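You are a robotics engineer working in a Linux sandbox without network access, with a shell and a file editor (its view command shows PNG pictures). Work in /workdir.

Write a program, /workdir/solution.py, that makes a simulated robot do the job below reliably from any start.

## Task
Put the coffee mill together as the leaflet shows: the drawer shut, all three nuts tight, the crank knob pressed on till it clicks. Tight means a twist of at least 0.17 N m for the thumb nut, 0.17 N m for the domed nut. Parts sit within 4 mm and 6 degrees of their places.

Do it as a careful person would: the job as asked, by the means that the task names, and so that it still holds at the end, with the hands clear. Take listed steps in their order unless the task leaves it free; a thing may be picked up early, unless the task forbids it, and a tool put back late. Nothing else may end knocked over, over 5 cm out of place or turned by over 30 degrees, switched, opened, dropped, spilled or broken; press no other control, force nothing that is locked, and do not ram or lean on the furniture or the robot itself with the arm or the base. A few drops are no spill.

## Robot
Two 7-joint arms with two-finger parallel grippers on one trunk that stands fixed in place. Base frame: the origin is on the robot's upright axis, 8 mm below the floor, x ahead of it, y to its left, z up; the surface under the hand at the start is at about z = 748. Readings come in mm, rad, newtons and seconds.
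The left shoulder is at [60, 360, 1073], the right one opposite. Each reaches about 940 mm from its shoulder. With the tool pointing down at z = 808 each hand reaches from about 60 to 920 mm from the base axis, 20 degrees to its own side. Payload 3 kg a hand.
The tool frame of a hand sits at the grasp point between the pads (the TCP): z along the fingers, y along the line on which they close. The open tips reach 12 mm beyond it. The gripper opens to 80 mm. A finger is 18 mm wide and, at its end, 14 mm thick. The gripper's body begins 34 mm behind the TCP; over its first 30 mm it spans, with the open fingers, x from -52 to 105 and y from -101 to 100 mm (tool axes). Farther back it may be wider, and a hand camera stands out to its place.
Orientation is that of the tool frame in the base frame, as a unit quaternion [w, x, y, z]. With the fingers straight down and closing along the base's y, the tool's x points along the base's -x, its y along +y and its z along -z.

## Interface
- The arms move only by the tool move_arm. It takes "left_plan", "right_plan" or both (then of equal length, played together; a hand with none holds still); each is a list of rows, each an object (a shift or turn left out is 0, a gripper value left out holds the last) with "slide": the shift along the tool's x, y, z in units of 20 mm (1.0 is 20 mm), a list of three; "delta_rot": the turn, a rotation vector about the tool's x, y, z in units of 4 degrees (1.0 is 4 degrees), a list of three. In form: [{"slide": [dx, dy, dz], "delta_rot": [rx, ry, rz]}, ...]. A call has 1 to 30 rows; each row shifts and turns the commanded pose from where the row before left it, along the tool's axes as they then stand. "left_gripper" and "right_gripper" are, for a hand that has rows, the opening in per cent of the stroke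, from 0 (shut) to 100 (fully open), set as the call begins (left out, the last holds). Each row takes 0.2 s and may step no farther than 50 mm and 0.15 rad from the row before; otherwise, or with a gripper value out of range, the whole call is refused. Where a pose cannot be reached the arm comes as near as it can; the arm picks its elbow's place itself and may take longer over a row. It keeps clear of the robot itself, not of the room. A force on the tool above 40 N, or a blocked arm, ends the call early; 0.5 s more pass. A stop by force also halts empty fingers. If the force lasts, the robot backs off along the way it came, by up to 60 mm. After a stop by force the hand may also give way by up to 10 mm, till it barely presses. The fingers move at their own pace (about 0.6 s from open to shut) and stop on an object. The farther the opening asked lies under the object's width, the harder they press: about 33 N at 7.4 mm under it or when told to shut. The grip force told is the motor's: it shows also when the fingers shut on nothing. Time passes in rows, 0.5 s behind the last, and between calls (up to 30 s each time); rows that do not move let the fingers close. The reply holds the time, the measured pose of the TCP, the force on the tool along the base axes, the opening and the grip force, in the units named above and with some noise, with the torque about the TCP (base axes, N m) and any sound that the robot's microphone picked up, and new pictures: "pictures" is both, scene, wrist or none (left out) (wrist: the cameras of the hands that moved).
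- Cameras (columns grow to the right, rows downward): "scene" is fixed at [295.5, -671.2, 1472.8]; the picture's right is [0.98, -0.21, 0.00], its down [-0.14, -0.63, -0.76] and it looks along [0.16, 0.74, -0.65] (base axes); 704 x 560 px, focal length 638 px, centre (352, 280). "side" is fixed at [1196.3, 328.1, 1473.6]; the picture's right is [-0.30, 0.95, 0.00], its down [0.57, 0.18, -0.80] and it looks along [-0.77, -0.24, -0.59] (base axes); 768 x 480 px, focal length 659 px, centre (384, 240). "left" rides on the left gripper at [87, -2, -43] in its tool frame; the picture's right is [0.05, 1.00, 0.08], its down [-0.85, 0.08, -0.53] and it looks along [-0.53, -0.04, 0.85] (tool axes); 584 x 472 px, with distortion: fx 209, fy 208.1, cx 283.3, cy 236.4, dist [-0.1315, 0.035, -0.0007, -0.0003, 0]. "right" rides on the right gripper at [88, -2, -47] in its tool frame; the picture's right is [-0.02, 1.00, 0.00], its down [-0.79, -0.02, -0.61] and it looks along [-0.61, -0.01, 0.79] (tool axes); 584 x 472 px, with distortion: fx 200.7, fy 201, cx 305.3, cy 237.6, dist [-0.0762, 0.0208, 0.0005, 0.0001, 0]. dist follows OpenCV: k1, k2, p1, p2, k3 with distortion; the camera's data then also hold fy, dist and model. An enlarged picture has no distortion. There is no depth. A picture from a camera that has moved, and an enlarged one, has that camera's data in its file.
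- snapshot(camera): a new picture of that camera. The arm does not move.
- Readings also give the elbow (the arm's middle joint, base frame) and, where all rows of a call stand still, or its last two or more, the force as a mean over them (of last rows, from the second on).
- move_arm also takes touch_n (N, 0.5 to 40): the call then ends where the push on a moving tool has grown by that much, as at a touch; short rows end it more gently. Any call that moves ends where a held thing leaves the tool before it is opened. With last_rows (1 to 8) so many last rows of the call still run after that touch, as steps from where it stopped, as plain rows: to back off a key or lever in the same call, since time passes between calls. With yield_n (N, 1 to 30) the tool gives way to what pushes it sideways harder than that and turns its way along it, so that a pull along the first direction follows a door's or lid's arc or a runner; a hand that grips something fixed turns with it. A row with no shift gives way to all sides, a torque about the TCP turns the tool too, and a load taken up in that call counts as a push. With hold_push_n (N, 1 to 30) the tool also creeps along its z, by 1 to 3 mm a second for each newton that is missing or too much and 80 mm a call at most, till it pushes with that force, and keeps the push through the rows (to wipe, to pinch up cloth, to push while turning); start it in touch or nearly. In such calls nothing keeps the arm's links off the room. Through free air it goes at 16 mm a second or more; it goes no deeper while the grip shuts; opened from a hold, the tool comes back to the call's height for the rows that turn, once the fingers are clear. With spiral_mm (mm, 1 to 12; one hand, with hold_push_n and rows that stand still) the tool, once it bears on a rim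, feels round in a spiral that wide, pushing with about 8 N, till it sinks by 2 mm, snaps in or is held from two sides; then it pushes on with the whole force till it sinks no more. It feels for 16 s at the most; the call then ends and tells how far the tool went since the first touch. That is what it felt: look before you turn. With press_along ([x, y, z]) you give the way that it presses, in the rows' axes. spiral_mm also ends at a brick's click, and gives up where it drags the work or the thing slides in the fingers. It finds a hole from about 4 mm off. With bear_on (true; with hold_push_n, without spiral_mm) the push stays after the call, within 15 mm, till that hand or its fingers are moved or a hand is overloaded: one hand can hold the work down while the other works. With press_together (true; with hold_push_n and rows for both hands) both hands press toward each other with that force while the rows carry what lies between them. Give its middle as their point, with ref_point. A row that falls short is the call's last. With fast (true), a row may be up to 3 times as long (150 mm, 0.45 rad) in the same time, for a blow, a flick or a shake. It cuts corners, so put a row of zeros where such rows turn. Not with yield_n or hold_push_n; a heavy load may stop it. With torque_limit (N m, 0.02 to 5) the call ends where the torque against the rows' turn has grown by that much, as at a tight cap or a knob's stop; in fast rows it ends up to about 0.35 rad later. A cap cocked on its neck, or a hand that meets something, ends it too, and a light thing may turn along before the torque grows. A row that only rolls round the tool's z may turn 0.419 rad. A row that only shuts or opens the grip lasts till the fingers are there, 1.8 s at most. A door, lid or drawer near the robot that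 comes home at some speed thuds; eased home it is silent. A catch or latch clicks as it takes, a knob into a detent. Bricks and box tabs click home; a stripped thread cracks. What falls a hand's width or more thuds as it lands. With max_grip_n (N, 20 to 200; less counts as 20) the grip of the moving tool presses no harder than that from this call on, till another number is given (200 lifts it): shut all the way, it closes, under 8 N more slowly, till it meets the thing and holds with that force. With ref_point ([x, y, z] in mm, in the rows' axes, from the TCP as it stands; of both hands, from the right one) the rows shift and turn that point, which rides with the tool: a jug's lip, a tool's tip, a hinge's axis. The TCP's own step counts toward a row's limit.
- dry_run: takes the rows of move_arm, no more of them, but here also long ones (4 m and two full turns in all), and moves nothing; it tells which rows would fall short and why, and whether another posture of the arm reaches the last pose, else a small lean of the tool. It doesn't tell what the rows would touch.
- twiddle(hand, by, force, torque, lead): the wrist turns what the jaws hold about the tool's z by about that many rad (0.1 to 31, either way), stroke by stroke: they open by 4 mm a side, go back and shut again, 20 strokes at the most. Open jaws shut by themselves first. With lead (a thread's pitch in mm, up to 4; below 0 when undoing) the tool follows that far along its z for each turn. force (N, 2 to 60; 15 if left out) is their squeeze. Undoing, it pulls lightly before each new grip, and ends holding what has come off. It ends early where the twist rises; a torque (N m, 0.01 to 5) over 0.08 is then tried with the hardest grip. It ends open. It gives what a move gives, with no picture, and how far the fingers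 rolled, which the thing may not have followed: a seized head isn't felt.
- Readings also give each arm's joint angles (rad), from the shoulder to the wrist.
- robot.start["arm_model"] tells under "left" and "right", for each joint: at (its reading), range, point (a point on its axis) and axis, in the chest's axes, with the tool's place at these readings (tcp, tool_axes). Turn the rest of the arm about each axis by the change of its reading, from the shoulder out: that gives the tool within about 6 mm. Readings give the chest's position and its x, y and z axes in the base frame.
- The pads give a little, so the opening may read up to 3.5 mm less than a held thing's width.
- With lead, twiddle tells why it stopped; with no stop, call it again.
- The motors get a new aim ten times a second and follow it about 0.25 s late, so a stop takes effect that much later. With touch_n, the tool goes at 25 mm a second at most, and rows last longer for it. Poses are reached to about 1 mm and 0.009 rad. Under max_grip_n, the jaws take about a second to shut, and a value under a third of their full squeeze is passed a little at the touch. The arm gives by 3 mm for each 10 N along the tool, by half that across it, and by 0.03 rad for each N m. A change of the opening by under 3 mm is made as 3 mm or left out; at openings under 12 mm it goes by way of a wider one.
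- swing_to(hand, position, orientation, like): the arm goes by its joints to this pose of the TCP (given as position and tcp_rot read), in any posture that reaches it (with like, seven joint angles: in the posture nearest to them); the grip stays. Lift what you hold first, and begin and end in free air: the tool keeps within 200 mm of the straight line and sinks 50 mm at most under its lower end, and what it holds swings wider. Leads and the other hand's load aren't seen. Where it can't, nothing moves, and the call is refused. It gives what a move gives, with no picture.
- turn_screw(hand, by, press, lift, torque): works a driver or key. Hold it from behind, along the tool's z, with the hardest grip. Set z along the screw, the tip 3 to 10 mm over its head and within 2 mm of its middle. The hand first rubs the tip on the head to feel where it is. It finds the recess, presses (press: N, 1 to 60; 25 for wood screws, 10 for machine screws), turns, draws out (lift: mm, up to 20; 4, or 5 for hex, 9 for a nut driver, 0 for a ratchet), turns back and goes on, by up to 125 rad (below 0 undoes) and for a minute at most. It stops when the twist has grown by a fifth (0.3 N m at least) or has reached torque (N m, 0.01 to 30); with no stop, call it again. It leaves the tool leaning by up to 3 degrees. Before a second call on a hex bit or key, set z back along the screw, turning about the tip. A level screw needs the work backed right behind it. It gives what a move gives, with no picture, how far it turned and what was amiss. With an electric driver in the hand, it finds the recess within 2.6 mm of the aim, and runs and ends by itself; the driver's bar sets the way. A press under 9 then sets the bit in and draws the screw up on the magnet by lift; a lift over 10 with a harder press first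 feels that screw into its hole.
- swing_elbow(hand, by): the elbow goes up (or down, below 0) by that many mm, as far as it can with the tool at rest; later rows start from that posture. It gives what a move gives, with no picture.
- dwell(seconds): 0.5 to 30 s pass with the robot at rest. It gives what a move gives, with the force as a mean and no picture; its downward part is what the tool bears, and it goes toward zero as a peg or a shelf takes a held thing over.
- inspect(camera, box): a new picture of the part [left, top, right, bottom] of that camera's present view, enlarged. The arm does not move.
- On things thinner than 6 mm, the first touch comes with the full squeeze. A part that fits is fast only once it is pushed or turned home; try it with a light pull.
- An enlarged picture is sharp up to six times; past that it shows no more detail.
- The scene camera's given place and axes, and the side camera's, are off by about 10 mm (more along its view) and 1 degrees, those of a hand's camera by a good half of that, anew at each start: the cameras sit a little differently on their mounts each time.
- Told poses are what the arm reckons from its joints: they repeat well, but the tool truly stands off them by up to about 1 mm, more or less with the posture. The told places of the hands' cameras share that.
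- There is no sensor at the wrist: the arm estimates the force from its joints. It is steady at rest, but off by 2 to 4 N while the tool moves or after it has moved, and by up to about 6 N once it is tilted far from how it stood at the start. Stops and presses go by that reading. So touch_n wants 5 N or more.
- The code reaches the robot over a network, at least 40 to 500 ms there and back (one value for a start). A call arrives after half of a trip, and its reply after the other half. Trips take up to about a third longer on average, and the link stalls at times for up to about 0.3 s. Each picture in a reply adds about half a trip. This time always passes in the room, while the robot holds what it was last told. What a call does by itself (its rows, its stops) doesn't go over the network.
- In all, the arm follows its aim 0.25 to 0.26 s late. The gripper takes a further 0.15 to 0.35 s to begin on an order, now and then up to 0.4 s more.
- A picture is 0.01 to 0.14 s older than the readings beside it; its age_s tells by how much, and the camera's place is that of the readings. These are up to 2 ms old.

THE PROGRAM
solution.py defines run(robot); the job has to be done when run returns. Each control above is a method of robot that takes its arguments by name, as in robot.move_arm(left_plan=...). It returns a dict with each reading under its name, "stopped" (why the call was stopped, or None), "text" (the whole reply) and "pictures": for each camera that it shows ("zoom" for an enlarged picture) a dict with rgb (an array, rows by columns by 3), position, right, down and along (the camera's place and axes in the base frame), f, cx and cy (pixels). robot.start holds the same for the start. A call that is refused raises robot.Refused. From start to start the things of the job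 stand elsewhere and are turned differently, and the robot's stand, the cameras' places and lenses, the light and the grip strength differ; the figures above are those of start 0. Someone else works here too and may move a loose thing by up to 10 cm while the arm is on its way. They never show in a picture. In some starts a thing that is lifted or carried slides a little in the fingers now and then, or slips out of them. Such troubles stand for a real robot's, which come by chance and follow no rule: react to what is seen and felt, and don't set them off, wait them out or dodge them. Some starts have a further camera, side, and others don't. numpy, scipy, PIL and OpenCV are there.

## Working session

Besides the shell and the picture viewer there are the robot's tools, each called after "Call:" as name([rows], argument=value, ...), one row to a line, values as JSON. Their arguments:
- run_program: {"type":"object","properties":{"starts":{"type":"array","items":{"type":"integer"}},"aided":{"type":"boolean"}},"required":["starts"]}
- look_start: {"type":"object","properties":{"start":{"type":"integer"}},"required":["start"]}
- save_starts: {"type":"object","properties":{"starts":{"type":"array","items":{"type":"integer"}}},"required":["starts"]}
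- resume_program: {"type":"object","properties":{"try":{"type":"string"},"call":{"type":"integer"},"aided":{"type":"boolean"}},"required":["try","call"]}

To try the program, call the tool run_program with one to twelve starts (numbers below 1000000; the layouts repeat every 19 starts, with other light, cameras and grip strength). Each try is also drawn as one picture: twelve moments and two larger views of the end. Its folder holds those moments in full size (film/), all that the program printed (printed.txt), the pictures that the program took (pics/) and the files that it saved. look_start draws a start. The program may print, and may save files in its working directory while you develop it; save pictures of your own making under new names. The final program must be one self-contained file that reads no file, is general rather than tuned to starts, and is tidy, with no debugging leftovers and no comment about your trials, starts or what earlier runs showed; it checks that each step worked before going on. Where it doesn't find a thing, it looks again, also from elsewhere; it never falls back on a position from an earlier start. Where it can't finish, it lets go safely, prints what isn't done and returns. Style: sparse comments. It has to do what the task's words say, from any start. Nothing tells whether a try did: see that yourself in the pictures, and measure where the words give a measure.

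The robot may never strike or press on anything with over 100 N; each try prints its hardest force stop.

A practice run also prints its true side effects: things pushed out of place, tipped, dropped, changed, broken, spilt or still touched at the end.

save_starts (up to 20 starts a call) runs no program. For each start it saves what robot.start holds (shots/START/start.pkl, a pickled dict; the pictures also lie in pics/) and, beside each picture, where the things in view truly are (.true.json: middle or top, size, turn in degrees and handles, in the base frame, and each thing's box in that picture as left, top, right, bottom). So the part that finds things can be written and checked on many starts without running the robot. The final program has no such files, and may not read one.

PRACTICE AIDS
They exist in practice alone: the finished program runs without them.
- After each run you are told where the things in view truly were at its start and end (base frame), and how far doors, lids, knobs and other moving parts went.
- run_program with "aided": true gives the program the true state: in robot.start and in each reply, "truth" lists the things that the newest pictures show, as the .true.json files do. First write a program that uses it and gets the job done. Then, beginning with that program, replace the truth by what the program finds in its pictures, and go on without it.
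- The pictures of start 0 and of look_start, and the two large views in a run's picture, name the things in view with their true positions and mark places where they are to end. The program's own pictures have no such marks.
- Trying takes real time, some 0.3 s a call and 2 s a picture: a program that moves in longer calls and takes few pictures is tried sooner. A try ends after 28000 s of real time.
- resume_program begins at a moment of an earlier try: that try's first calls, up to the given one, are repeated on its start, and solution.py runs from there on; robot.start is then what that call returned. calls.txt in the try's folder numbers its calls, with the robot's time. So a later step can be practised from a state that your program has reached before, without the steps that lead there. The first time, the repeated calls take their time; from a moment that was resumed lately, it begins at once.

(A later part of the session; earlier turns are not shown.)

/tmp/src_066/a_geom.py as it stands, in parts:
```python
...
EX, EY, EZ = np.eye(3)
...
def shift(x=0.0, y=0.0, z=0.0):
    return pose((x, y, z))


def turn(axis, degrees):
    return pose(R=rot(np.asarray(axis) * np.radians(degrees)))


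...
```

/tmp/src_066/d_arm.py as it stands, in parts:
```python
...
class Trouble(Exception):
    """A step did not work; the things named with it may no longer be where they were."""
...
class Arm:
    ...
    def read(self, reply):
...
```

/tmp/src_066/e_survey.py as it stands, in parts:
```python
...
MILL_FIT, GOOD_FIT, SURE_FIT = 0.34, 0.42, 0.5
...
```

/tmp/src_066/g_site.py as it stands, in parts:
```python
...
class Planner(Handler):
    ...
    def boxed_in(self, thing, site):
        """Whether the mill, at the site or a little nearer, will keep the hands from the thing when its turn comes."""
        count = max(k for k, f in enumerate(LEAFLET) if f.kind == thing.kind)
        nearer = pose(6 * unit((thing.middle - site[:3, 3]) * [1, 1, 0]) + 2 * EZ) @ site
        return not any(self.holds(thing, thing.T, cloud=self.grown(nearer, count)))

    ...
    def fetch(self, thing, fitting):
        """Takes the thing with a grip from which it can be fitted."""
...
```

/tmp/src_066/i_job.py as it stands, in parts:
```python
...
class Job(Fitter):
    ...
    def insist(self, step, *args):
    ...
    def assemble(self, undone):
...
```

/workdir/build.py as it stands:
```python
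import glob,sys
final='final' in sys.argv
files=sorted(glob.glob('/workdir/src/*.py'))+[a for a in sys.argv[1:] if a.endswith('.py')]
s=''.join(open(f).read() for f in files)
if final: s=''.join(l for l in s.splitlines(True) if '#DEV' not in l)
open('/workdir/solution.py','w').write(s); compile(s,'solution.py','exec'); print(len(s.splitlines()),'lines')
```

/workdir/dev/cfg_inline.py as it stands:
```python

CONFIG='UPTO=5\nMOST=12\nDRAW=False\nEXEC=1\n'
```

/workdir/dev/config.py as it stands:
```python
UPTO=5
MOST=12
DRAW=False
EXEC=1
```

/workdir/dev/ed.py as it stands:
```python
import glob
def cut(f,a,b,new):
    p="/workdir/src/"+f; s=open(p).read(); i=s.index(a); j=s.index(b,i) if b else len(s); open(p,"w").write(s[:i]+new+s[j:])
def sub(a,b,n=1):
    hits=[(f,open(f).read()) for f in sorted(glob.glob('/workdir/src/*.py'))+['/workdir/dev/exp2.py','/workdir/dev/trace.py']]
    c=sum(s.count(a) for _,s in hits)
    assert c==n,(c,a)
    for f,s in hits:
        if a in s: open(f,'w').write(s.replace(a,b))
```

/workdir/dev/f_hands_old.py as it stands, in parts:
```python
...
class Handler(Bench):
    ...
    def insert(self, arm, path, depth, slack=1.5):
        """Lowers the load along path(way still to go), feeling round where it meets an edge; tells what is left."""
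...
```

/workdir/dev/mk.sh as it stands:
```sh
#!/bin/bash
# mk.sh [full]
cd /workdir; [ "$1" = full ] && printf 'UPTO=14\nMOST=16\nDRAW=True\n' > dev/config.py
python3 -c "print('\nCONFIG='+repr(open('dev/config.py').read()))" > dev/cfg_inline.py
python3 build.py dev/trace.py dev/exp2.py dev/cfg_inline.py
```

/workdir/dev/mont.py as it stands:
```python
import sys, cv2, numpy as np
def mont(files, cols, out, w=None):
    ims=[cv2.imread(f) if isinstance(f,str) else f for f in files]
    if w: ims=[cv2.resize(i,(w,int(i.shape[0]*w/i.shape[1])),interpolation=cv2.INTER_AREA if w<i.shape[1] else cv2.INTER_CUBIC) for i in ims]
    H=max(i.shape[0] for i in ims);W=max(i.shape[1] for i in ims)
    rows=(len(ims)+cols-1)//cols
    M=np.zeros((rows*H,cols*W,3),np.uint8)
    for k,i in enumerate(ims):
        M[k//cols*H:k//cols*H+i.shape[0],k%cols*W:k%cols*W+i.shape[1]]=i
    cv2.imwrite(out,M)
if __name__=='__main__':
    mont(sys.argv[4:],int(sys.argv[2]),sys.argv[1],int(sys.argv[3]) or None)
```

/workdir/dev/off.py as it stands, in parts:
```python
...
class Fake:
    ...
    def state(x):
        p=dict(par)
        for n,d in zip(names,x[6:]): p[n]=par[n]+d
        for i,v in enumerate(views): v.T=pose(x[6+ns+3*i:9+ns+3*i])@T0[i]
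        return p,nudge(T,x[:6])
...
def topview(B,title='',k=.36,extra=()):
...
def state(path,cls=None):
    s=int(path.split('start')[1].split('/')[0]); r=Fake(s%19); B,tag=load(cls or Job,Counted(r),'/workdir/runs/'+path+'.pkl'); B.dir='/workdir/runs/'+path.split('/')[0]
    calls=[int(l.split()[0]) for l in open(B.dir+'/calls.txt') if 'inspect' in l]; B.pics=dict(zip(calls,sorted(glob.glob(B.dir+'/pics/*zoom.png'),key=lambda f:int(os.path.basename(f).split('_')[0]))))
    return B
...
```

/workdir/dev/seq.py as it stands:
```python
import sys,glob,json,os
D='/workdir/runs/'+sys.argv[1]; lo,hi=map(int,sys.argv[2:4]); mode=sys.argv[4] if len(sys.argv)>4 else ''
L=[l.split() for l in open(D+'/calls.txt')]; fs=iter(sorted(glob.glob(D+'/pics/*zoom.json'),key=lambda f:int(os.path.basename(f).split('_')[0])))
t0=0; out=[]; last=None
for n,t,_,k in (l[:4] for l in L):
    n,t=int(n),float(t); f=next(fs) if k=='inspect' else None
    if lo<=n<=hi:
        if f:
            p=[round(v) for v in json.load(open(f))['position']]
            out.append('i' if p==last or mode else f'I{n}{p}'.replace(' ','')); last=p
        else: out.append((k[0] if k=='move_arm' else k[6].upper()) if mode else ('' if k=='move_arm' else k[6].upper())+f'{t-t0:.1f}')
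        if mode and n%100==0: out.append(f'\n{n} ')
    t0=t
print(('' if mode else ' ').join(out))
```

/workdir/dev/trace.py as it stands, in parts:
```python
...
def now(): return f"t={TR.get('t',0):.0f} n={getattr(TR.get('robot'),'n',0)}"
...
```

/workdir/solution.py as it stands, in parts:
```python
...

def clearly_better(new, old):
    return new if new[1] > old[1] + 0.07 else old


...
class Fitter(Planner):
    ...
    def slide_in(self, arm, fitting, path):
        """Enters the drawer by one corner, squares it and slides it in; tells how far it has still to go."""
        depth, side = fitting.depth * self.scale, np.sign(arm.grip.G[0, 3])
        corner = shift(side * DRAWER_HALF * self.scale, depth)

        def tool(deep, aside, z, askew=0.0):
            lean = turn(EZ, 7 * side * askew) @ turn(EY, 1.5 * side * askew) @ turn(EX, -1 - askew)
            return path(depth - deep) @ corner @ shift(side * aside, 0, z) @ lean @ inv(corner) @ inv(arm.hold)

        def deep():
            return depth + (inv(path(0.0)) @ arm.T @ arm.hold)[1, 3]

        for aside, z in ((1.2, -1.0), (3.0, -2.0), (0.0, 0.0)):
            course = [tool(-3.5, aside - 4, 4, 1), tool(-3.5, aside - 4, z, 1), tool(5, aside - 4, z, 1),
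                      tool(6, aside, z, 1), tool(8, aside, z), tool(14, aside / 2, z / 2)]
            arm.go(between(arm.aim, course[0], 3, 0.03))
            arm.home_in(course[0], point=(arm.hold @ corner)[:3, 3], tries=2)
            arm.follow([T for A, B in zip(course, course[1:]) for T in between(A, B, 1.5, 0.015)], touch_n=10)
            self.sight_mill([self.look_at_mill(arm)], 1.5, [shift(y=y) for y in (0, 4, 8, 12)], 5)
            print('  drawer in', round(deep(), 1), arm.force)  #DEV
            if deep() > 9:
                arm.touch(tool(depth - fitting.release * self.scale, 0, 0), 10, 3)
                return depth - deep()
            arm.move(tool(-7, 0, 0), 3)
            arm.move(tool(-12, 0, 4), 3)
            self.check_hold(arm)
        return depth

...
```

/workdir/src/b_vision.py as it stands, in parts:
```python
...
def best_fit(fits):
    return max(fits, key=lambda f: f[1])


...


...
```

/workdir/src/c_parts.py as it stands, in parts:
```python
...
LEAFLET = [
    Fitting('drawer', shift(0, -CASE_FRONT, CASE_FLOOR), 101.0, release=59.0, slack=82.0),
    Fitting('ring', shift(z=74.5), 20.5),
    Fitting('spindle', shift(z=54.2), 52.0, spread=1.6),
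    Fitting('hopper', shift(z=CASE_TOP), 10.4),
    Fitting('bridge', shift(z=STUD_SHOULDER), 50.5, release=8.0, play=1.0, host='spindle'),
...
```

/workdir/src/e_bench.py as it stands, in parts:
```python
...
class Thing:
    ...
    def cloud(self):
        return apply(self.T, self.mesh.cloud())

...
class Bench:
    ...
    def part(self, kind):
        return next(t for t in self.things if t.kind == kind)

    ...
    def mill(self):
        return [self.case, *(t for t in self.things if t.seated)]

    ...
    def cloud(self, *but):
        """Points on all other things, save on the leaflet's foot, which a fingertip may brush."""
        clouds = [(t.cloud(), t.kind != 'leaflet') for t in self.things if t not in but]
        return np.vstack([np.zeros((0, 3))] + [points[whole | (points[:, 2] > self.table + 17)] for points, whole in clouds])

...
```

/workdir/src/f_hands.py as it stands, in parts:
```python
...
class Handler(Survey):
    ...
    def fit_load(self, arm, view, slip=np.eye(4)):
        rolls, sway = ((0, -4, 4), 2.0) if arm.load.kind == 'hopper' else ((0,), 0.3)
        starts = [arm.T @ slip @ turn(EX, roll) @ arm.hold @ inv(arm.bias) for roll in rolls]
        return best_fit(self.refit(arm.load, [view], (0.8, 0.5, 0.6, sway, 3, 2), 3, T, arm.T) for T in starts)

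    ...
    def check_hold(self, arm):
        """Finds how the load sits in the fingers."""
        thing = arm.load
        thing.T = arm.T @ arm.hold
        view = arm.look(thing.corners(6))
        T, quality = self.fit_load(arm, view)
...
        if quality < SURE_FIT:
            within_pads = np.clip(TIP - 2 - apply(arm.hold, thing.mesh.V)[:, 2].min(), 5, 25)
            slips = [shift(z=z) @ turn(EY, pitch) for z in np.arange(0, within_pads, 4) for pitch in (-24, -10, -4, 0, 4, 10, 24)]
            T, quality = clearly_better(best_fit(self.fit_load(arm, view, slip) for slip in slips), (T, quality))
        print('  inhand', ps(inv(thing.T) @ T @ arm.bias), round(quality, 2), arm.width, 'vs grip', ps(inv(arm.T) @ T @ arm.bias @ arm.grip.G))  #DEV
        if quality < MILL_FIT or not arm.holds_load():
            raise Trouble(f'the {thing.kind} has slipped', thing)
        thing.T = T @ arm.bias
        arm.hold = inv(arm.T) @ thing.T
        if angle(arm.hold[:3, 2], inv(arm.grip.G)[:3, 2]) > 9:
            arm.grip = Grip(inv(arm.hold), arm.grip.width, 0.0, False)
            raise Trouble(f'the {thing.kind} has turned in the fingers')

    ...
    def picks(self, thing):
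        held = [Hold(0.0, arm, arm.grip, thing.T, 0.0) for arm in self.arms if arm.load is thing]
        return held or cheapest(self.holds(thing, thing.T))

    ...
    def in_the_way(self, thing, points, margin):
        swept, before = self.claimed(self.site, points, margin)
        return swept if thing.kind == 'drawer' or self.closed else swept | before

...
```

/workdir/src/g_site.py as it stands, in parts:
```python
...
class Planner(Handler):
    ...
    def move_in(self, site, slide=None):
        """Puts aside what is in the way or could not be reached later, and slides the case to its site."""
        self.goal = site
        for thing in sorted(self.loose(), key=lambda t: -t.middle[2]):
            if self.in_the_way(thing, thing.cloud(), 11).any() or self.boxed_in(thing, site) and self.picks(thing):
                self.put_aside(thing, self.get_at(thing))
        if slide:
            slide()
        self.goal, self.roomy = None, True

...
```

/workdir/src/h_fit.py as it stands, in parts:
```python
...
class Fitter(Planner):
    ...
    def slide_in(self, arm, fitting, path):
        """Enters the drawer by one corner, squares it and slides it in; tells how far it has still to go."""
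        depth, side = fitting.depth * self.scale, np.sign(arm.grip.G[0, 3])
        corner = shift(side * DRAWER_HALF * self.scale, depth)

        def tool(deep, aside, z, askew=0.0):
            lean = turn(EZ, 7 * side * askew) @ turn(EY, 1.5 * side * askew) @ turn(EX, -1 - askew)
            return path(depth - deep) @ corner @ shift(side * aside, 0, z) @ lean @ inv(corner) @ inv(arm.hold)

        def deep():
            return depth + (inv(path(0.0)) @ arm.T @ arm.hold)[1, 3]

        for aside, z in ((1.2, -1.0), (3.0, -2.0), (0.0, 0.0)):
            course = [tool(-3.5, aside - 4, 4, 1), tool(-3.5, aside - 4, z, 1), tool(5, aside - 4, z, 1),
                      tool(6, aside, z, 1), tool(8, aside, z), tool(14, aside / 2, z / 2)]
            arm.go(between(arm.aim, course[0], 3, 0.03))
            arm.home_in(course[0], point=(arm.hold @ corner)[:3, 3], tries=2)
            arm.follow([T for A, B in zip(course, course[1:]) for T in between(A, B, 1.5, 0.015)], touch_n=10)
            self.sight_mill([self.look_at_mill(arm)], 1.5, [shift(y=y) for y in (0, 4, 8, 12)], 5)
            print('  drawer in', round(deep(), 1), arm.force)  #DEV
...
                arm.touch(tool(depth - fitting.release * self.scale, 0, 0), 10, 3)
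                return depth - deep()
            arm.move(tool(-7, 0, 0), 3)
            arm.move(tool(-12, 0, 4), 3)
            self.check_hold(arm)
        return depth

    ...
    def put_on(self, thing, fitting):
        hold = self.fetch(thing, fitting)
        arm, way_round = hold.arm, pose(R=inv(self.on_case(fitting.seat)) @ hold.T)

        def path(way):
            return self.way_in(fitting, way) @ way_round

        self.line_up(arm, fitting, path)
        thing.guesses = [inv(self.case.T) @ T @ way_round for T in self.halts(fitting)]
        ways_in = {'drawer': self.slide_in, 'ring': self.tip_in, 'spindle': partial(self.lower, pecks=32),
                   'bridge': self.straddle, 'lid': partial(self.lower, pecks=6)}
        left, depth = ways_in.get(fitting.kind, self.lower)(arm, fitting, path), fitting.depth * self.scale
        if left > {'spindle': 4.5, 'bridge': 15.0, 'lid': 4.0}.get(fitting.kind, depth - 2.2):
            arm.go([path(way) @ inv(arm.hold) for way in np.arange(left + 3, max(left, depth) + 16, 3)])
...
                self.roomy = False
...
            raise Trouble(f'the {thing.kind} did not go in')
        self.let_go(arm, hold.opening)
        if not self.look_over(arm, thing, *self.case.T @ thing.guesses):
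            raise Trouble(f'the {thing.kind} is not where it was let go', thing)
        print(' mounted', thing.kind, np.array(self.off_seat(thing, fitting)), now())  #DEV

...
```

```bash
cd /workdir && cat > /tmp/e.py <<'E'
import sys; sys.path.insert(0,'/workdir/dev')
from ed import *
sub("""        T, quality = self.fit_load(arm, view)
        if quality < SURE_FIT:
""","""        T, quality = self.fit_load(arm, view)
        if thing.kind == 'drawer':  # seen from its front, it shows little of how it is pitched
            pitched = best_fit(self.fit_load(arm, view, turn(EY, pitch)) for pitch in (-6, -4, -2, 3))
            T, quality = clearly_better(pitched, (T, quality), 0.03)
        if quality < SURE_FIT:
""",1)
sub("""def clearly_better(new, old):
    return new if new[1] > old[1] + 0.07 else old""","""def clearly_better(new, old, by=0.07):
    return new if new[1] > old[1] + by else old""",1)
sub("            if deep() > 9:\n","            if deep() > 7:\n",1)
sub("""            raise Trouble(f'the {thing.kind} did not go in')
""","""            if fitting.kind == 'drawer':
                self.roomy = False
                raise Trouble('the drawer only pushed the case along', thing)
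            raise Trouble(f'the {thing.kind} did not go in')
""",1)
E
python3 /tmp/e.py; grep -h "drawer in" runs/0{46,61,66,68,69}_*/log.txt | awk '{printf "%s ",$3}'; echo; grep -v -E "^    peck|^   stroke" runs/069_start165/log.txt | cut -c1-220 | grep -n -A22 "mounted hopper"
```

```text
13.5 13.9 14.0 13.6 3.4 13.8 13.3 13.4 13.8 14.3 14.8 13.1 14.4 13.8 14.1 13.7 14.4 13.6 14.5 14.2 13.9 14.0 13.9 13.1 7.8 16.0 13.4 -1.9 16.0 13.7 13.8 14.0 14.0 13.7 13.6 14.3 13.2 13.8 13.5 13.3 14.1 15.2 9.0 -2.1 0.3 -0.1 0.3 0.2 0.2 0.3 -0.5 13.8 13.9 13.7 14.2 
174: mounted hopper [-0.12  0.28  0.1 ] t=630 n=378
175-== saved 378 (0, None) t=630 n=378
176-  rehearsal: found no way to get at the thumb nut
177-  rehearsal: found no way to get at the thumb nut
178-  rehearsal: found no way to get at the thumb nut
179-  rehearsal: found no way to get at the thumb nut
180-push bridge left [803.75 105.23 756.06] yaw 95.1 tilt 0.0 tool [764.01  87.24 766.87] yaw -158.7 tilt 28.6 [54.55 24.98 -0.  ] t=630 n=378
181- find bridge [([827.0, 114.0], 0.54), ([801.0, 173.0], 0.49), ([811.0, 146.0], 0.47)]
182-  see bridge [826.67 114.24 742.77] yaw 111.3 tilt 0.0 0.68 0.0
183-  rehearsal: found no way to get at the thumb nut
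184-  rehearsal: found no way to get at the thumb nut
185-  rehearsal: found no way to get at the thumb nut
186-  rehearsal: found no way to get at the thumb nut
187-found no way to get at the bridge; trying again
188-!! TROUBLE t=672 n=391 trial>fetch>get_at 
189-== saved 391 (10, None) t=672 n=391
190-  swung left 1.0 [ 0.37 -0.33 -0.25  2.22 -0.08  1.24  0.04] [-0.   -0.77  0.    2.57  0.    1.34 -0.  ] [-101.1  359.1 1357.2] [0.22 0.11] t=693 n=397
191- find bridge [([827.0, 114.0], 0.63), ([809.0, 160.0], 0.46), ([827.0, 93.0], 0.45)]
192-  see bridge [826.53 114.38 742.76] yaw 111.3 tilt 0.0 0.68 0.0
193-  rehearsal: found no way to get at the thumb nut
194-  rehearsal: found no way to get at the thumb nut
195-  rehearsal: found no way to get at the thumb nut
196-  rehearsal: found no way to get at the thumb nut
```

```bash
cd /workdir && cat > /tmp/e.py <<'E'
import sys; sys.path.insert(0,'/workdir/dev')
from ed import *
sub("""            if self.in_the_way(thing, thing.cloud(), 11).any() or self.boxed_in(thing, site) and self.picks(thing):
""","""            bars = self.in_the_way(thing, thing.cloud(), 11).any()
            if bars and not self.closed or (bars or self.boxed_in(thing, site)) and self.picks(thing):
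""",1)
E
python3 /tmp/e.py
cat > /tmp/d5.py <<'E'
exec(open('/workdir/dev/off.py').read())
class Sim(Rehearsal):
    dislodge=Planner.dislodge
    def push(s,t,arm,T,course):
        s.log.append((t.kind[:4],*course[-1][:2].round().astype(int).tolist()))
        for m in s.mill() if t is s.case else [t]: m.T=shift(*course[-1][:2])@m.T
B=state('069_start165/state_378')
cv2.imwrite('/workdir/v/a.png',topview(B,'165',.8))
S=Sim(B); S.log=[]; t=S.part('bridge'); t0=time.time()
try: S.fetch(t,LEAFLET[4]); r='ok'
except Trouble as e: r=str(e)
print(r,S.log,time.time()-t0)
E
python3 /tmp/d5.py | uniq -c
```

```text
      1   rehearsal: found no way to get at the thumb nut
      1 ok [('case', -3, 70)] 19.296201705932617
```

```bash
cd /workdir && cat > dev/steps.py <<'E'
B.insist(B.make_room)
real=B.slide_in
def once(arm,fitting,path):
    B.slide_in=real
    return real(arm,fitting,lambda way: shift(z=7)@path(way))
B.slide_in=once
B.assemble(LEAFLET[:1]); print('DONE',now())
E
printf 'UPTO=1\nMOST=8\nDRAW=False\nEXEC=1\n' > dev/config.py; dev/mk.sh
```

```text
2740 lines
```

Call:
run_program(starts=[165,163,170,173])

```text
start 165: the program ran to its end; ended at 689 s after 351 calls; force stops 0; side effects: none; picture: runs/070_start165/film.png
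truly, at the start (base frame, mm): 
truly, at the end (base frame, mm): mill case middle [737.0, 294.0, 823.0], turned -165.0 degrees; grounds drawer middle [732.0, 315.0, 777.0], turned -165.0 degrees; burr ring middle [672.0, 628.0, 758.0], turned 64.0 degrees; burr spindle middle [611.0, 4.0, 812.0], turned 1.0 degrees; bean hopper middle [421.0, 628.0, 766.0], turned 15.0 degrees; bridge bar middle [804.0, 105.0, 760.0], turned -85.0 degrees; half lid middle [566.0, -191.0, 754.0], turned -2.0 degrees; half lid middle [784.0, -35.0, 754.0], turned 159.0 degrees; spacer sleeve middle [513.0, 214.0, 749.0], turned -106.0 degrees; setting ring middle [531.0, 436.0, 746.0], turned -157.0 degrees; crank arm middle [506.0, -50.0, 755.0], turned -23.0 degrees; thumb nut middle [575.0, 137.0, 749.0], turned -112.0 degrees; thumb nut middle [453.0, -149.0, 749.0], turned -169.0 degrees; domed nut middle [427.0, 92.0, 752.0], turned -38.0 degrees; crank knob middle [479.0, 150.0, 756.0], turned -63.0 degrees; leaflet middle [917.0, 441.0, 883.0], turned -83.0 degrees

start 163: the program ran to its end; ended at 523 s after 281 calls; force stops 0; side effects: none; picture: runs/070_start163/film.png
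truly, at the start (base frame, mm): mill case middle [608.0, 129.0, 822.0], turned -65.0 degrees; grounds drawer middle [617.0, 444.0, 762.0], turned -167.0 degrees; burr ring middle [779.0, 169.0, 755.0], turned 173.0 degrees; burr spindle middle [803.0, 331.0, 811.0], turned -14.0 degrees; bean hopper middle [580.0, 277.0, 762.0], turned 74.0 degrees; bridge bar middle [664.0, -121.0, 755.0], turned 63.0 degrees; half lid middle [451.0, -315.0, 750.0], turned 177.0 degrees; half lid middle [730.0, -341.0, 750.0], turned -19.0 degrees; spacer sleeve middle [553.0, -106.0, 745.0], turned -16.0 degrees; setting ring middle [772.0, -113.0, 742.0], turned -87.0 degrees; crank arm middle [780.0, 12.0, 751.0], turned -4.0 degrees; thumb nut middle [750.0, 72.0, 745.0], turned 150.0 degrees; thumb nut middle [525.0, -47.0, 745.0], turned 87.0 degrees; domed nut middle [526.0, -206.0, 747.0], turned -96.0 degrees; crank knob middle [471.0, -77.0, 752.0], turned -126.0 degrees; parts rest middle [660.0, -114.0, 744.0], turned -91.0 degrees
truly, at the end (base frame, mm): mill case middle [618.0, 127.0, 822.0], turned -59.0 degrees; grounds drawer middle [598.0, 116.0, 774.0], turned -59.0 degrees; burr ring middle [779.0, 169.0, 755.0], turned 173.0 degrees; burr spindle middle [803.0, 331.0, 811.0], turned -14.0 degrees; bean hopper middle [580.0, 277.0, 762.0], turned 74.0 degrees; bridge bar middle [664.0, -121.0, 755.0], turned 63.0 degrees; half lid middle [451.0, -315.0, 750.0], turned 177.0 degrees; half lid middle [730.0, -341.0, 750.0], turned -19.0 degrees; spacer sleeve middle [553.0, -106.0, 745.0], turned -16.0 degrees; setting ring middle [772.0, -113.0, 742.0], turned -87.0 degrees; crank arm middle [729.0, -247.0, 751.0], turned 122.0 degrees; thumb nut middle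 [698.0, 315.0, 745.0], turned 116.0 degrees; thumb nut middle [525.0, -47.0, 745.0], turned 87.0 degrees; domed nut middle [526.0, -206.0, 747.0], turned -96.0 degrees; crank knob middle [471.0, -77.0, 752.0], turned -126.0 degrees; parts rest middle [660.0, -114.0, 744.0], turned -91.0 degrees

start 170: the program ran to its end; ended at 508 s after 255 calls; force stops 0; side effects: none; picture: runs/070_start170/film.png
truly, at the start (base frame, mm): mill case middle [558.0, -43.0, 823.0], turned -99.0 degrees; grounds drawer middle [521.0, 179.0, 767.0], turned -8.0 degrees; burr ring middle [682.0, 195.0, 760.0], turned -99.0 degrees; burr spindle middle [787.0, 26.0, 812.0], turned -91.0 degrees; bean hopper middle [646.0, 347.0, 767.0], turned 69.0 degrees; bridge bar middle [586.0, -279.0, 761.0], turned -129.0 degrees; half lid middle [388.0, -25.0, 755.0], turned 16.0 degrees; half lid middle [472.0, -422.0, 755.0], turned -76.0 degrees; spacer sleeve middle [346.0, -296.0, 750.0], turned 128.0 degrees; setting ring middle [713.0, -62.0, 747.0], turned -38.0 degrees; crank arm middle [697.0, -172.0, 756.0], turned 170.0 degrees; thumb nut middle [348.0, -180.0, 750.0], turned -75.0 degrees; thumb nut middle [401.0, 113.0, 750.0], turned -111.0 degrees; domed nut middle [682.0, -348.0, 753.0], turned -43.0 degrees; crank knob middle [332.0, -130.0, 757.0], turned 171.0 degrees; parts rest middle [566.0, -263.0, 750.0], turned -129.0 degrees
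truly, at the end (base frame, mm): mill case middle [594.0, -51.0, 823.0], turned -101.0 degrees; grounds drawer middle [573.0, -48.0, 778.0], turned -101.0 degrees; burr ring middle [682.0, 195.0, 760.0], turned -99.0 degrees; burr spindle middle [787.0, 26.0, 812.0], turned -91.0 degrees; bean hopper middle [646.0, 347.0, 767.0], turned 69.0 degrees; bridge bar middle [586.0, -279.0, 761.0], turned -129.0 degrees; half lid middle [432.0, -224.0, 755.0], turned -29.0 degrees; half lid middle [472.0, -422.0, 755.0], turned -76.0 degrees; spacer sleeve middle [346.0, -296.0, 750.0], turned 128.0 degrees; setting ring middle [503.0, 161.0, 747.0], turned -150.0 degrees; crank arm middle [697.0, -172.0, 756.0], turned 170.0 degrees; thumb nut middle [348.0, -180.0, 750.0], turned -75.0 degrees; thumb nut middle [401.0, 113.0, 750.0], turned -111.0 degrees; domed nut middle [682.0, -348.0, 753.0], turned -43.0 degrees; crank knob middle [332.0, -130.0, 757.0], turned 171.0 degrees; parts rest middle [566.0, -263.0, 750.0], turned -129.0 degrees

start 173: the program ran to its end; ended at 497 s after 279 calls; force stops 0; side effects: none; picture: runs/070_start173/film.png
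truly, at the start (base frame, mm): mill case middle [587.0, 279.0, 817.0], turned 17.0 degrees; grounds drawer middle [388.0, 633.0, 757.0], turned 137.0 degrees; burr ring middle [619.0, 422.0, 750.0], turned -173.0 degrees; burr spindle middle [583.0, 497.0, 806.0], turned 70.0 degrees; bean hopper middle [303.0, 387.0, 758.0], turned 23.0 degrees; bridge bar middle [615.0, -17.0, 751.0], turned -90.0 degrees; half lid middle [350.0, -90.0, 746.0], turned 45.0 degrees; half lid middle [422.0, 60.0, 746.0], turned -24.0 degrees; spacer sleeve middle [321.0, 90.0, 740.0], turned 125.0 degrees; setting ring middle [373.0, 276.0, 737.0], turned -105.0 degrees; crank arm middle [606.0, -191.0, 746.0], turned -116.0 degrees; thumb nut middle [439.0, 199.0, 740.0], turned -102.0 degrees; thumb nut middle [324.0, -2.0, 740.0], turned -59.0 degrees; domed nut middle [363.0, 184.0, 743.0], turned 23.0 degrees; crank knob middle [617.0, 154.0, 748.0], turned -8.0 degrees; spindle holder middle [506.0, 453.0, 745.0], turned -30.0 degrees
truly, at the end (base frame, mm): mill case middle [595.0, 295.0, 817.0], turned -33.0 degrees; grounds drawer middle [583.0, 276.0, 769.0], turned -32.0 degrees; burr ring middle [643.0, 440.0, 750.0], turned -174.0 degrees; burr spindle middle [583.0, 497.0, 806.0], turned 70.0 degrees; bean hopper middle [303.0, 387.0, 758.0], turned 23.0 degrees; bridge bar middle [615.0, -17.0, 751.0], turned -90.0 degrees; half lid middle [350.0, -90.0, 746.0], turned 45.0 degrees; half lid middle [422.0, 60.0, 746.0], turned -24.0 degrees; spacer sleeve middle [321.0, 90.0, 740.0], turned 125.0 degrees; setting ring middle [373.0, 276.0, 737.0], turned -105.0 degrees; crank arm middle [606.0, -191.0, 746.0], turned -116.0 degrees; thumb nut middle [439.0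, 199.0, 740.0], turned -102.0 degrees; thumb nut middle [324.0, -2.0, 740.0], turned -59.0 degrees; domed nut middle [363.0, 184.0, 743.0], turned 23.0 degrees; crank knob middle [480.0, -66.0, 747.0], turned 97.0 degrees; parts rest middle [597.0, -5.0, 740.0], turned -49.0 degrees
```

```bash
cd /workdir && for s in 165 163 170 173; do echo "=== $s"; grep -E "TROUBLE|trying again|drawer in|DONE|FAILED|^site|^carry" runs/070_start$s/log.txt | cut -c1-110; done; python3 build.py final; python3 /tmp/lint.py; cp solution.py /tmp/final_3.py
```

```text
=== 165
site 3.5 [712.48 345.78 742.63] yaw -177.2 tilt 0.0 from [672.48 345.78 742.63] yaw -177.2 tilt 0.0
carry ring to [672.   628.   742.43] yaw -15.0 tilt 0.0
  drawer in 0.6 [-1.1  6.6 -0.1]
  drawer in -0.8 [ 0.8  4.4 -1. ]
  drawer in 0.1 [ 0.9  6.2 -1.6]
the drawer only pushed the case along; trying again
!! TROUBLE t=284 n=167 fit_part>mount>put_on 
carry drawer to [468.   364.36 742.63] yaw 180.0 tilt 0.0
site 2.6 [733.7  314.9  741.75] yaw -163.0 tilt 0.0 from [713.7  314.9  741.75] yaw -178.0 tilt 0.0
the mill is not where it was; trying again
!! TROUBLE t=379 n=210 fit_part>mount>make_room>move_in>slide_case>find_again>sight_mill 
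site 1.2 [733.83 316.93 742.62] yaw -163.0 tilt 0.0 from [733.83 316.93 742.62] yaw -163.0 tilt 0.0
the mill is not where it was; trying again
!! TROUBLE t=447 n=242 fit_part>mount>put_on>slide_in>sight_mill 
site 1.2 [736.98 295.07 742.61] yaw -165.3 tilt 0.0 from [736.98 295.07 742.61] yaw -165.3 tilt 0.0
carry drawer to [676.51 502.18 742.63] yaw -120.0 tilt 0.0
the drawer has turned in the fingers; trying again
!! TROUBLE t=503 n=260 fit_part>mount>make_room>move_in>get_at>unload>put_aside>carry>check_hold 
site 3.2 [736.98 295.07 742.61] yaw -165.3 tilt 0.0 from [736.98 295.07 742.61] yaw -165.3 tilt 0.0
carry drawer to [449.82 359.49 742.63] yaw -150.0 tilt 0.0
carry spindle to [612.     4.   742.63] yaw -90.0 tilt 0.0
carry thumb nut to [576.   136.   742.63] yaw -150.0 tilt 0.0
  drawer in 14.0 [ 1.9  0.2 -0.1]
DONE t=688 n=351
=== 163
site 0.0 [607.44 129.12 736.88] yaw -65.1 tilt 0.0 from [607.44 129.12 736.88] yaw -65.1 tilt 0.0
carry thumb nut to [696.   316.   736.88] yaw 0.0 tilt 0.0
carry drawer to [ 674.4  -260.    736.88] yaw 90.0 tilt 0.0
  drawer in -1.4 [-3.2 -4.3  1.3]
  drawer in -0.3 [-4.  -3.1 -0.9]
  drawer in -3.1 [1.5 0.8 0.4]
the drawer only pushed the case along; trying again
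!! TROUBLE t=301 n=167 fit_part>mount>put_on 
carry drawer to [ 566.74 -303.2   736.88] yaw -60.0 tilt 0.0
site 1.4 [620.04 124.98 736.74] yaw -61.9 tilt 0.0 from [640.04 144.98 736.74] yaw -61.9 tilt 0.0
carry crank to [ 753.68 -285.55  736.91] yaw 120.0 tilt 0.0
  drawer in 13.9 [ 2.8  0.2 -0.6]
DONE t=522 n=281
=== 170
site 10.0 [558.37 -43.64 742.93] yaw -99.5 tilt 0.0 from [558.37 -43.64 742.93] yaw -99.5 tilt 0.0
carry lid to [ 416.65 -250.6   742.93] yaw -30.0 tilt 0.0
carry drawer to [559.33 202.09 742.93] yaw 120.0 tilt 0.0
  drawer in 0.4 [-5.   2.6  1.8]
  drawer in 4.1 [-5.2  3.1  1.4]
  drawer in 0.8 [-5.4  0.3  0.7]
the drawer only pushed the case along; trying again
!! TROUBLE t=303 n=159 fit_part>mount>put_on 
carry drawer to [377.91  23.33 742.93] yaw -150.0 tilt 0.0
site 9.0 [591.03 -49.95 743.03] yaw -100.0 tilt 0.0 from [591.03 -49.95 743.03] yaw -100.0 tilt 0.0
carry setting ring to [504.   160.   742.93] yaw 30.0 tilt 0.0
  drawer in 14.0 [ 2.4 -1.   3.2]
DONE t=507 n=255
=== 173
site 1.5 [586.83 279.08 733.53] yaw -28.5 tilt 0.0 from [586.83 279.08 733.53] yaw 16.5 tilt 0.0
carry knob to [497.6  -57.84 744.15] yaw -60.0 tilt 78.9
carry drawer to [523.08  90.96 733.53] yaw 30.0 tilt 0.0
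  drawer in -0.5 [-2.  -2.1 -1.4]
  drawer in -4.9 [-2.4 -3.8 -0.2]
  drawer in -6.7 [-0.3 -0.5 -1.6]
the drawer only pushed the case along; trying again
!! TROUBLE t=317 n=193 fit_part>mount>put_on 
carry drawer to [496.92 102.96 733.53] yaw -30.0 tilt 0.0
site 0.0 [595.32 294.02 733.47] yaw -29.7 tilt 0.0 from [595.32 294.02 733.47] yaw -29.7 tilt 0.0
carry ring to [516.   616.   733.32] yaw -15.0 tilt 0.0
the ring is not where it was; trying again
!! TROUBLE t=384 n=218 fit_part>mount>make_room>move_in>put_aside>carry>take 
site 0.0 [595.32 294.02 733.47] yaw -29.7 tilt 0.0 from [595.32 294.02 733.47] yaw -29.7 tilt 0.0
  drawer in 13.1 [-1.  -0.6 -0.7]
DONE t=497 n=279
2603 lines
once: ['__add__']
undefined: set()
attrs never read: set()
unused in take {'thing', 'lift', 'hold'}
unused in carry {'pick'}
unused in dislodge {'thing'}
longest 136
```

```bash
cd /workdir && grep -v -E "^    peck|^   stroke" runs/070_start165/log.txt | cut -c1-170 | sed -n '1,12p'; echo ...;  grep -v -E "^    peck|^   stroke" runs/070_start165/log.txt | cut -c1-170 | sed -n '/^site 2.6/,/n=260/p'; python3 dev/seq.py 070_start165 195 245
```

```text
  swung left 1.0 [ 0.   -0.53  0.5   2.32  0.25  1.3   0.37] [-0.29 -0.67 -0.    2.49  0.    1.32 -0.29] [ -66.9  323.2 1372.2] [0.79 0.28] t=21 n=24
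   case? 0.5 0.26 [ 228.59 -170.48  715.48]
   case? 0.5 0.31 [ 226.49 -158.79  715.61]
   case? 0.51 0.31 [ 226.4  -158.71  715.54]
   case? 0.76 0.59 [677.59 338.88 738.45]
   case? 0.75 0.6 [677.59 338.86 738.47]
   case? 0.7 0.58 [687.41 342.12 730.72]
   case? 0.81 0.61 [680.41 337.22 732.78]
   case? 0.71 0.61 [680.34 337.24 732.84]
   case? 0.82 0.61 [680.41 337.23 732.8 ]
calib -1.1223267321051527 [ 3.   -1.42 -7.56 -0.16  0.29 -0.52 -0.07 -0.17  0.02  0.    0.  ] [ 1.71  1.14  6.71  0.27  0.55  0.18  0.07  0.17 -0.02  0.    0.  ] [0.59 0.
calib -1.0501194642575893 [ 2.64 -2.65 -6.37 -0.18  0.4  -0.61 -0.13 -0.05 -0.05 -0.51  0.55] [1.99 0.05 8.31 0.27 0.54 0.12 0.13 0.05 0.05 0.1  0.1 ] [0.59 0.56 0.61 0.5
...
site 2.6 [733.7  314.9  741.75] yaw -163.0 tilt 0.0 from [713.7  314.9  741.75] yaw -178.0 tilt 0.0
take case left 1.2 lean 0 open 14 t=323 n=188
  see case [711.98 313.54 741.76] yaw -179.8 tilt 0.0 0.72 0.0
  see case [712.09 313.42 741.77] yaw -179.8 tilt 0.0 0.69 0.0
  width 40.7 40.9 30.1 z 0.6
  set down [-0.75 -0.46  3.11] yaw -0.3 tilt 0.7
  mill [-2.35 -1.12  0.89] yaw -0.9 tilt 0.0 0.31
the mill is not where it was; trying again
!! TROUBLE t=379 n=210 fit_part>mount>make_room>move_in>slide_case>find_again>sight_mill 
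== saved 210 (14, None) t=379 n=210
  mill [0.59 1.88 0.87] yaw -4.1 tilt 0.0 0.61
site 1.2 [733.83 316.93 742.62] yaw -163.0 tilt 0.0 from [733.83 316.93 742.62] yaw -163.0 tilt 0.0
take drawer left 3.6 lean 20 open 14 t=386 n=220
  see drawer [468.36 362.95 742.58] yaw 179.7 tilt 0.0 0.62 0.0
  see drawer [467.96 362.48 742.6 ] yaw 179.7 tilt 0.0 0.58 0.0
  width 3.4 3.5 30.3 z 0.0
  inhand [-1.15  0.55 -0.03] yaw 0.5 tilt 0.2 0.62 3.4 vs grip [-0.02  0.76 -0.19] yaw -0.5 tilt 0.2
  mill [ 0.44  0.88 -0.38] yaw 0.0 tilt 0.0 0.59
  mill [ 0.12  0.17 -0.27] yaw -0.1 tilt 0.0 0.56
  inhand [-0.22 -2.92 -1.15] yaw 0.2 tilt 4.2 0.67 3.4 vs grip [1.01 0.85 1.94] yaw -0.6 tilt 4.0
  mill [-0.07 12.98 -0.24] yaw 0.2 tilt 0.0 0.31
the mill is not where it was; trying again
!! TROUBLE t=447 n=242 fit_part>mount>put_on>slide_in>sight_mill 
== saved 242 (14, None) t=447 n=242
  mill [0.8  0.49 0.63] yaw -2.1 tilt 0.0 0.61
site 1.2 [736.98 295.07 742.61] yaw -165.3 tilt 0.0 from [736.98 295.07 742.61] yaw -165.3 tilt 0.0
carry drawer to [676.51 502.18 742.63] yaw -120.0 tilt 0.0
  inhand [  0.14 -12.19   1.07] yaw -0.4 tilt 18.6 0.7 3.1 vs grip [3.88 0.33 7.71] yaw -0.3 tilt 22.6
the drawer has turned in the fingers; trying again
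!! TROUBLE t=503 n=260 fit_part>mount>make_room>move_in>get_at>unload>put_aside>carry>check_hold 
1.5 2.0 1.3 1.8 1.3 1.8 1.3 1.8 4.4 I204[733,409,1150] i i i i i i 1.5 1.1 2.3 I214[690,501,1149] i i i i i i 25.2 I222[506,448,878] 2.2 I224[506,448,819] 1.5 3.2 1.1 1.1 1.4 1.9 4.3 I232[696,576,984] i i 4.0 I236[696,574,810] i 2.5 1.0 1.1 6.3 I242[706,546,802] 1.2 2.5 2.9
```

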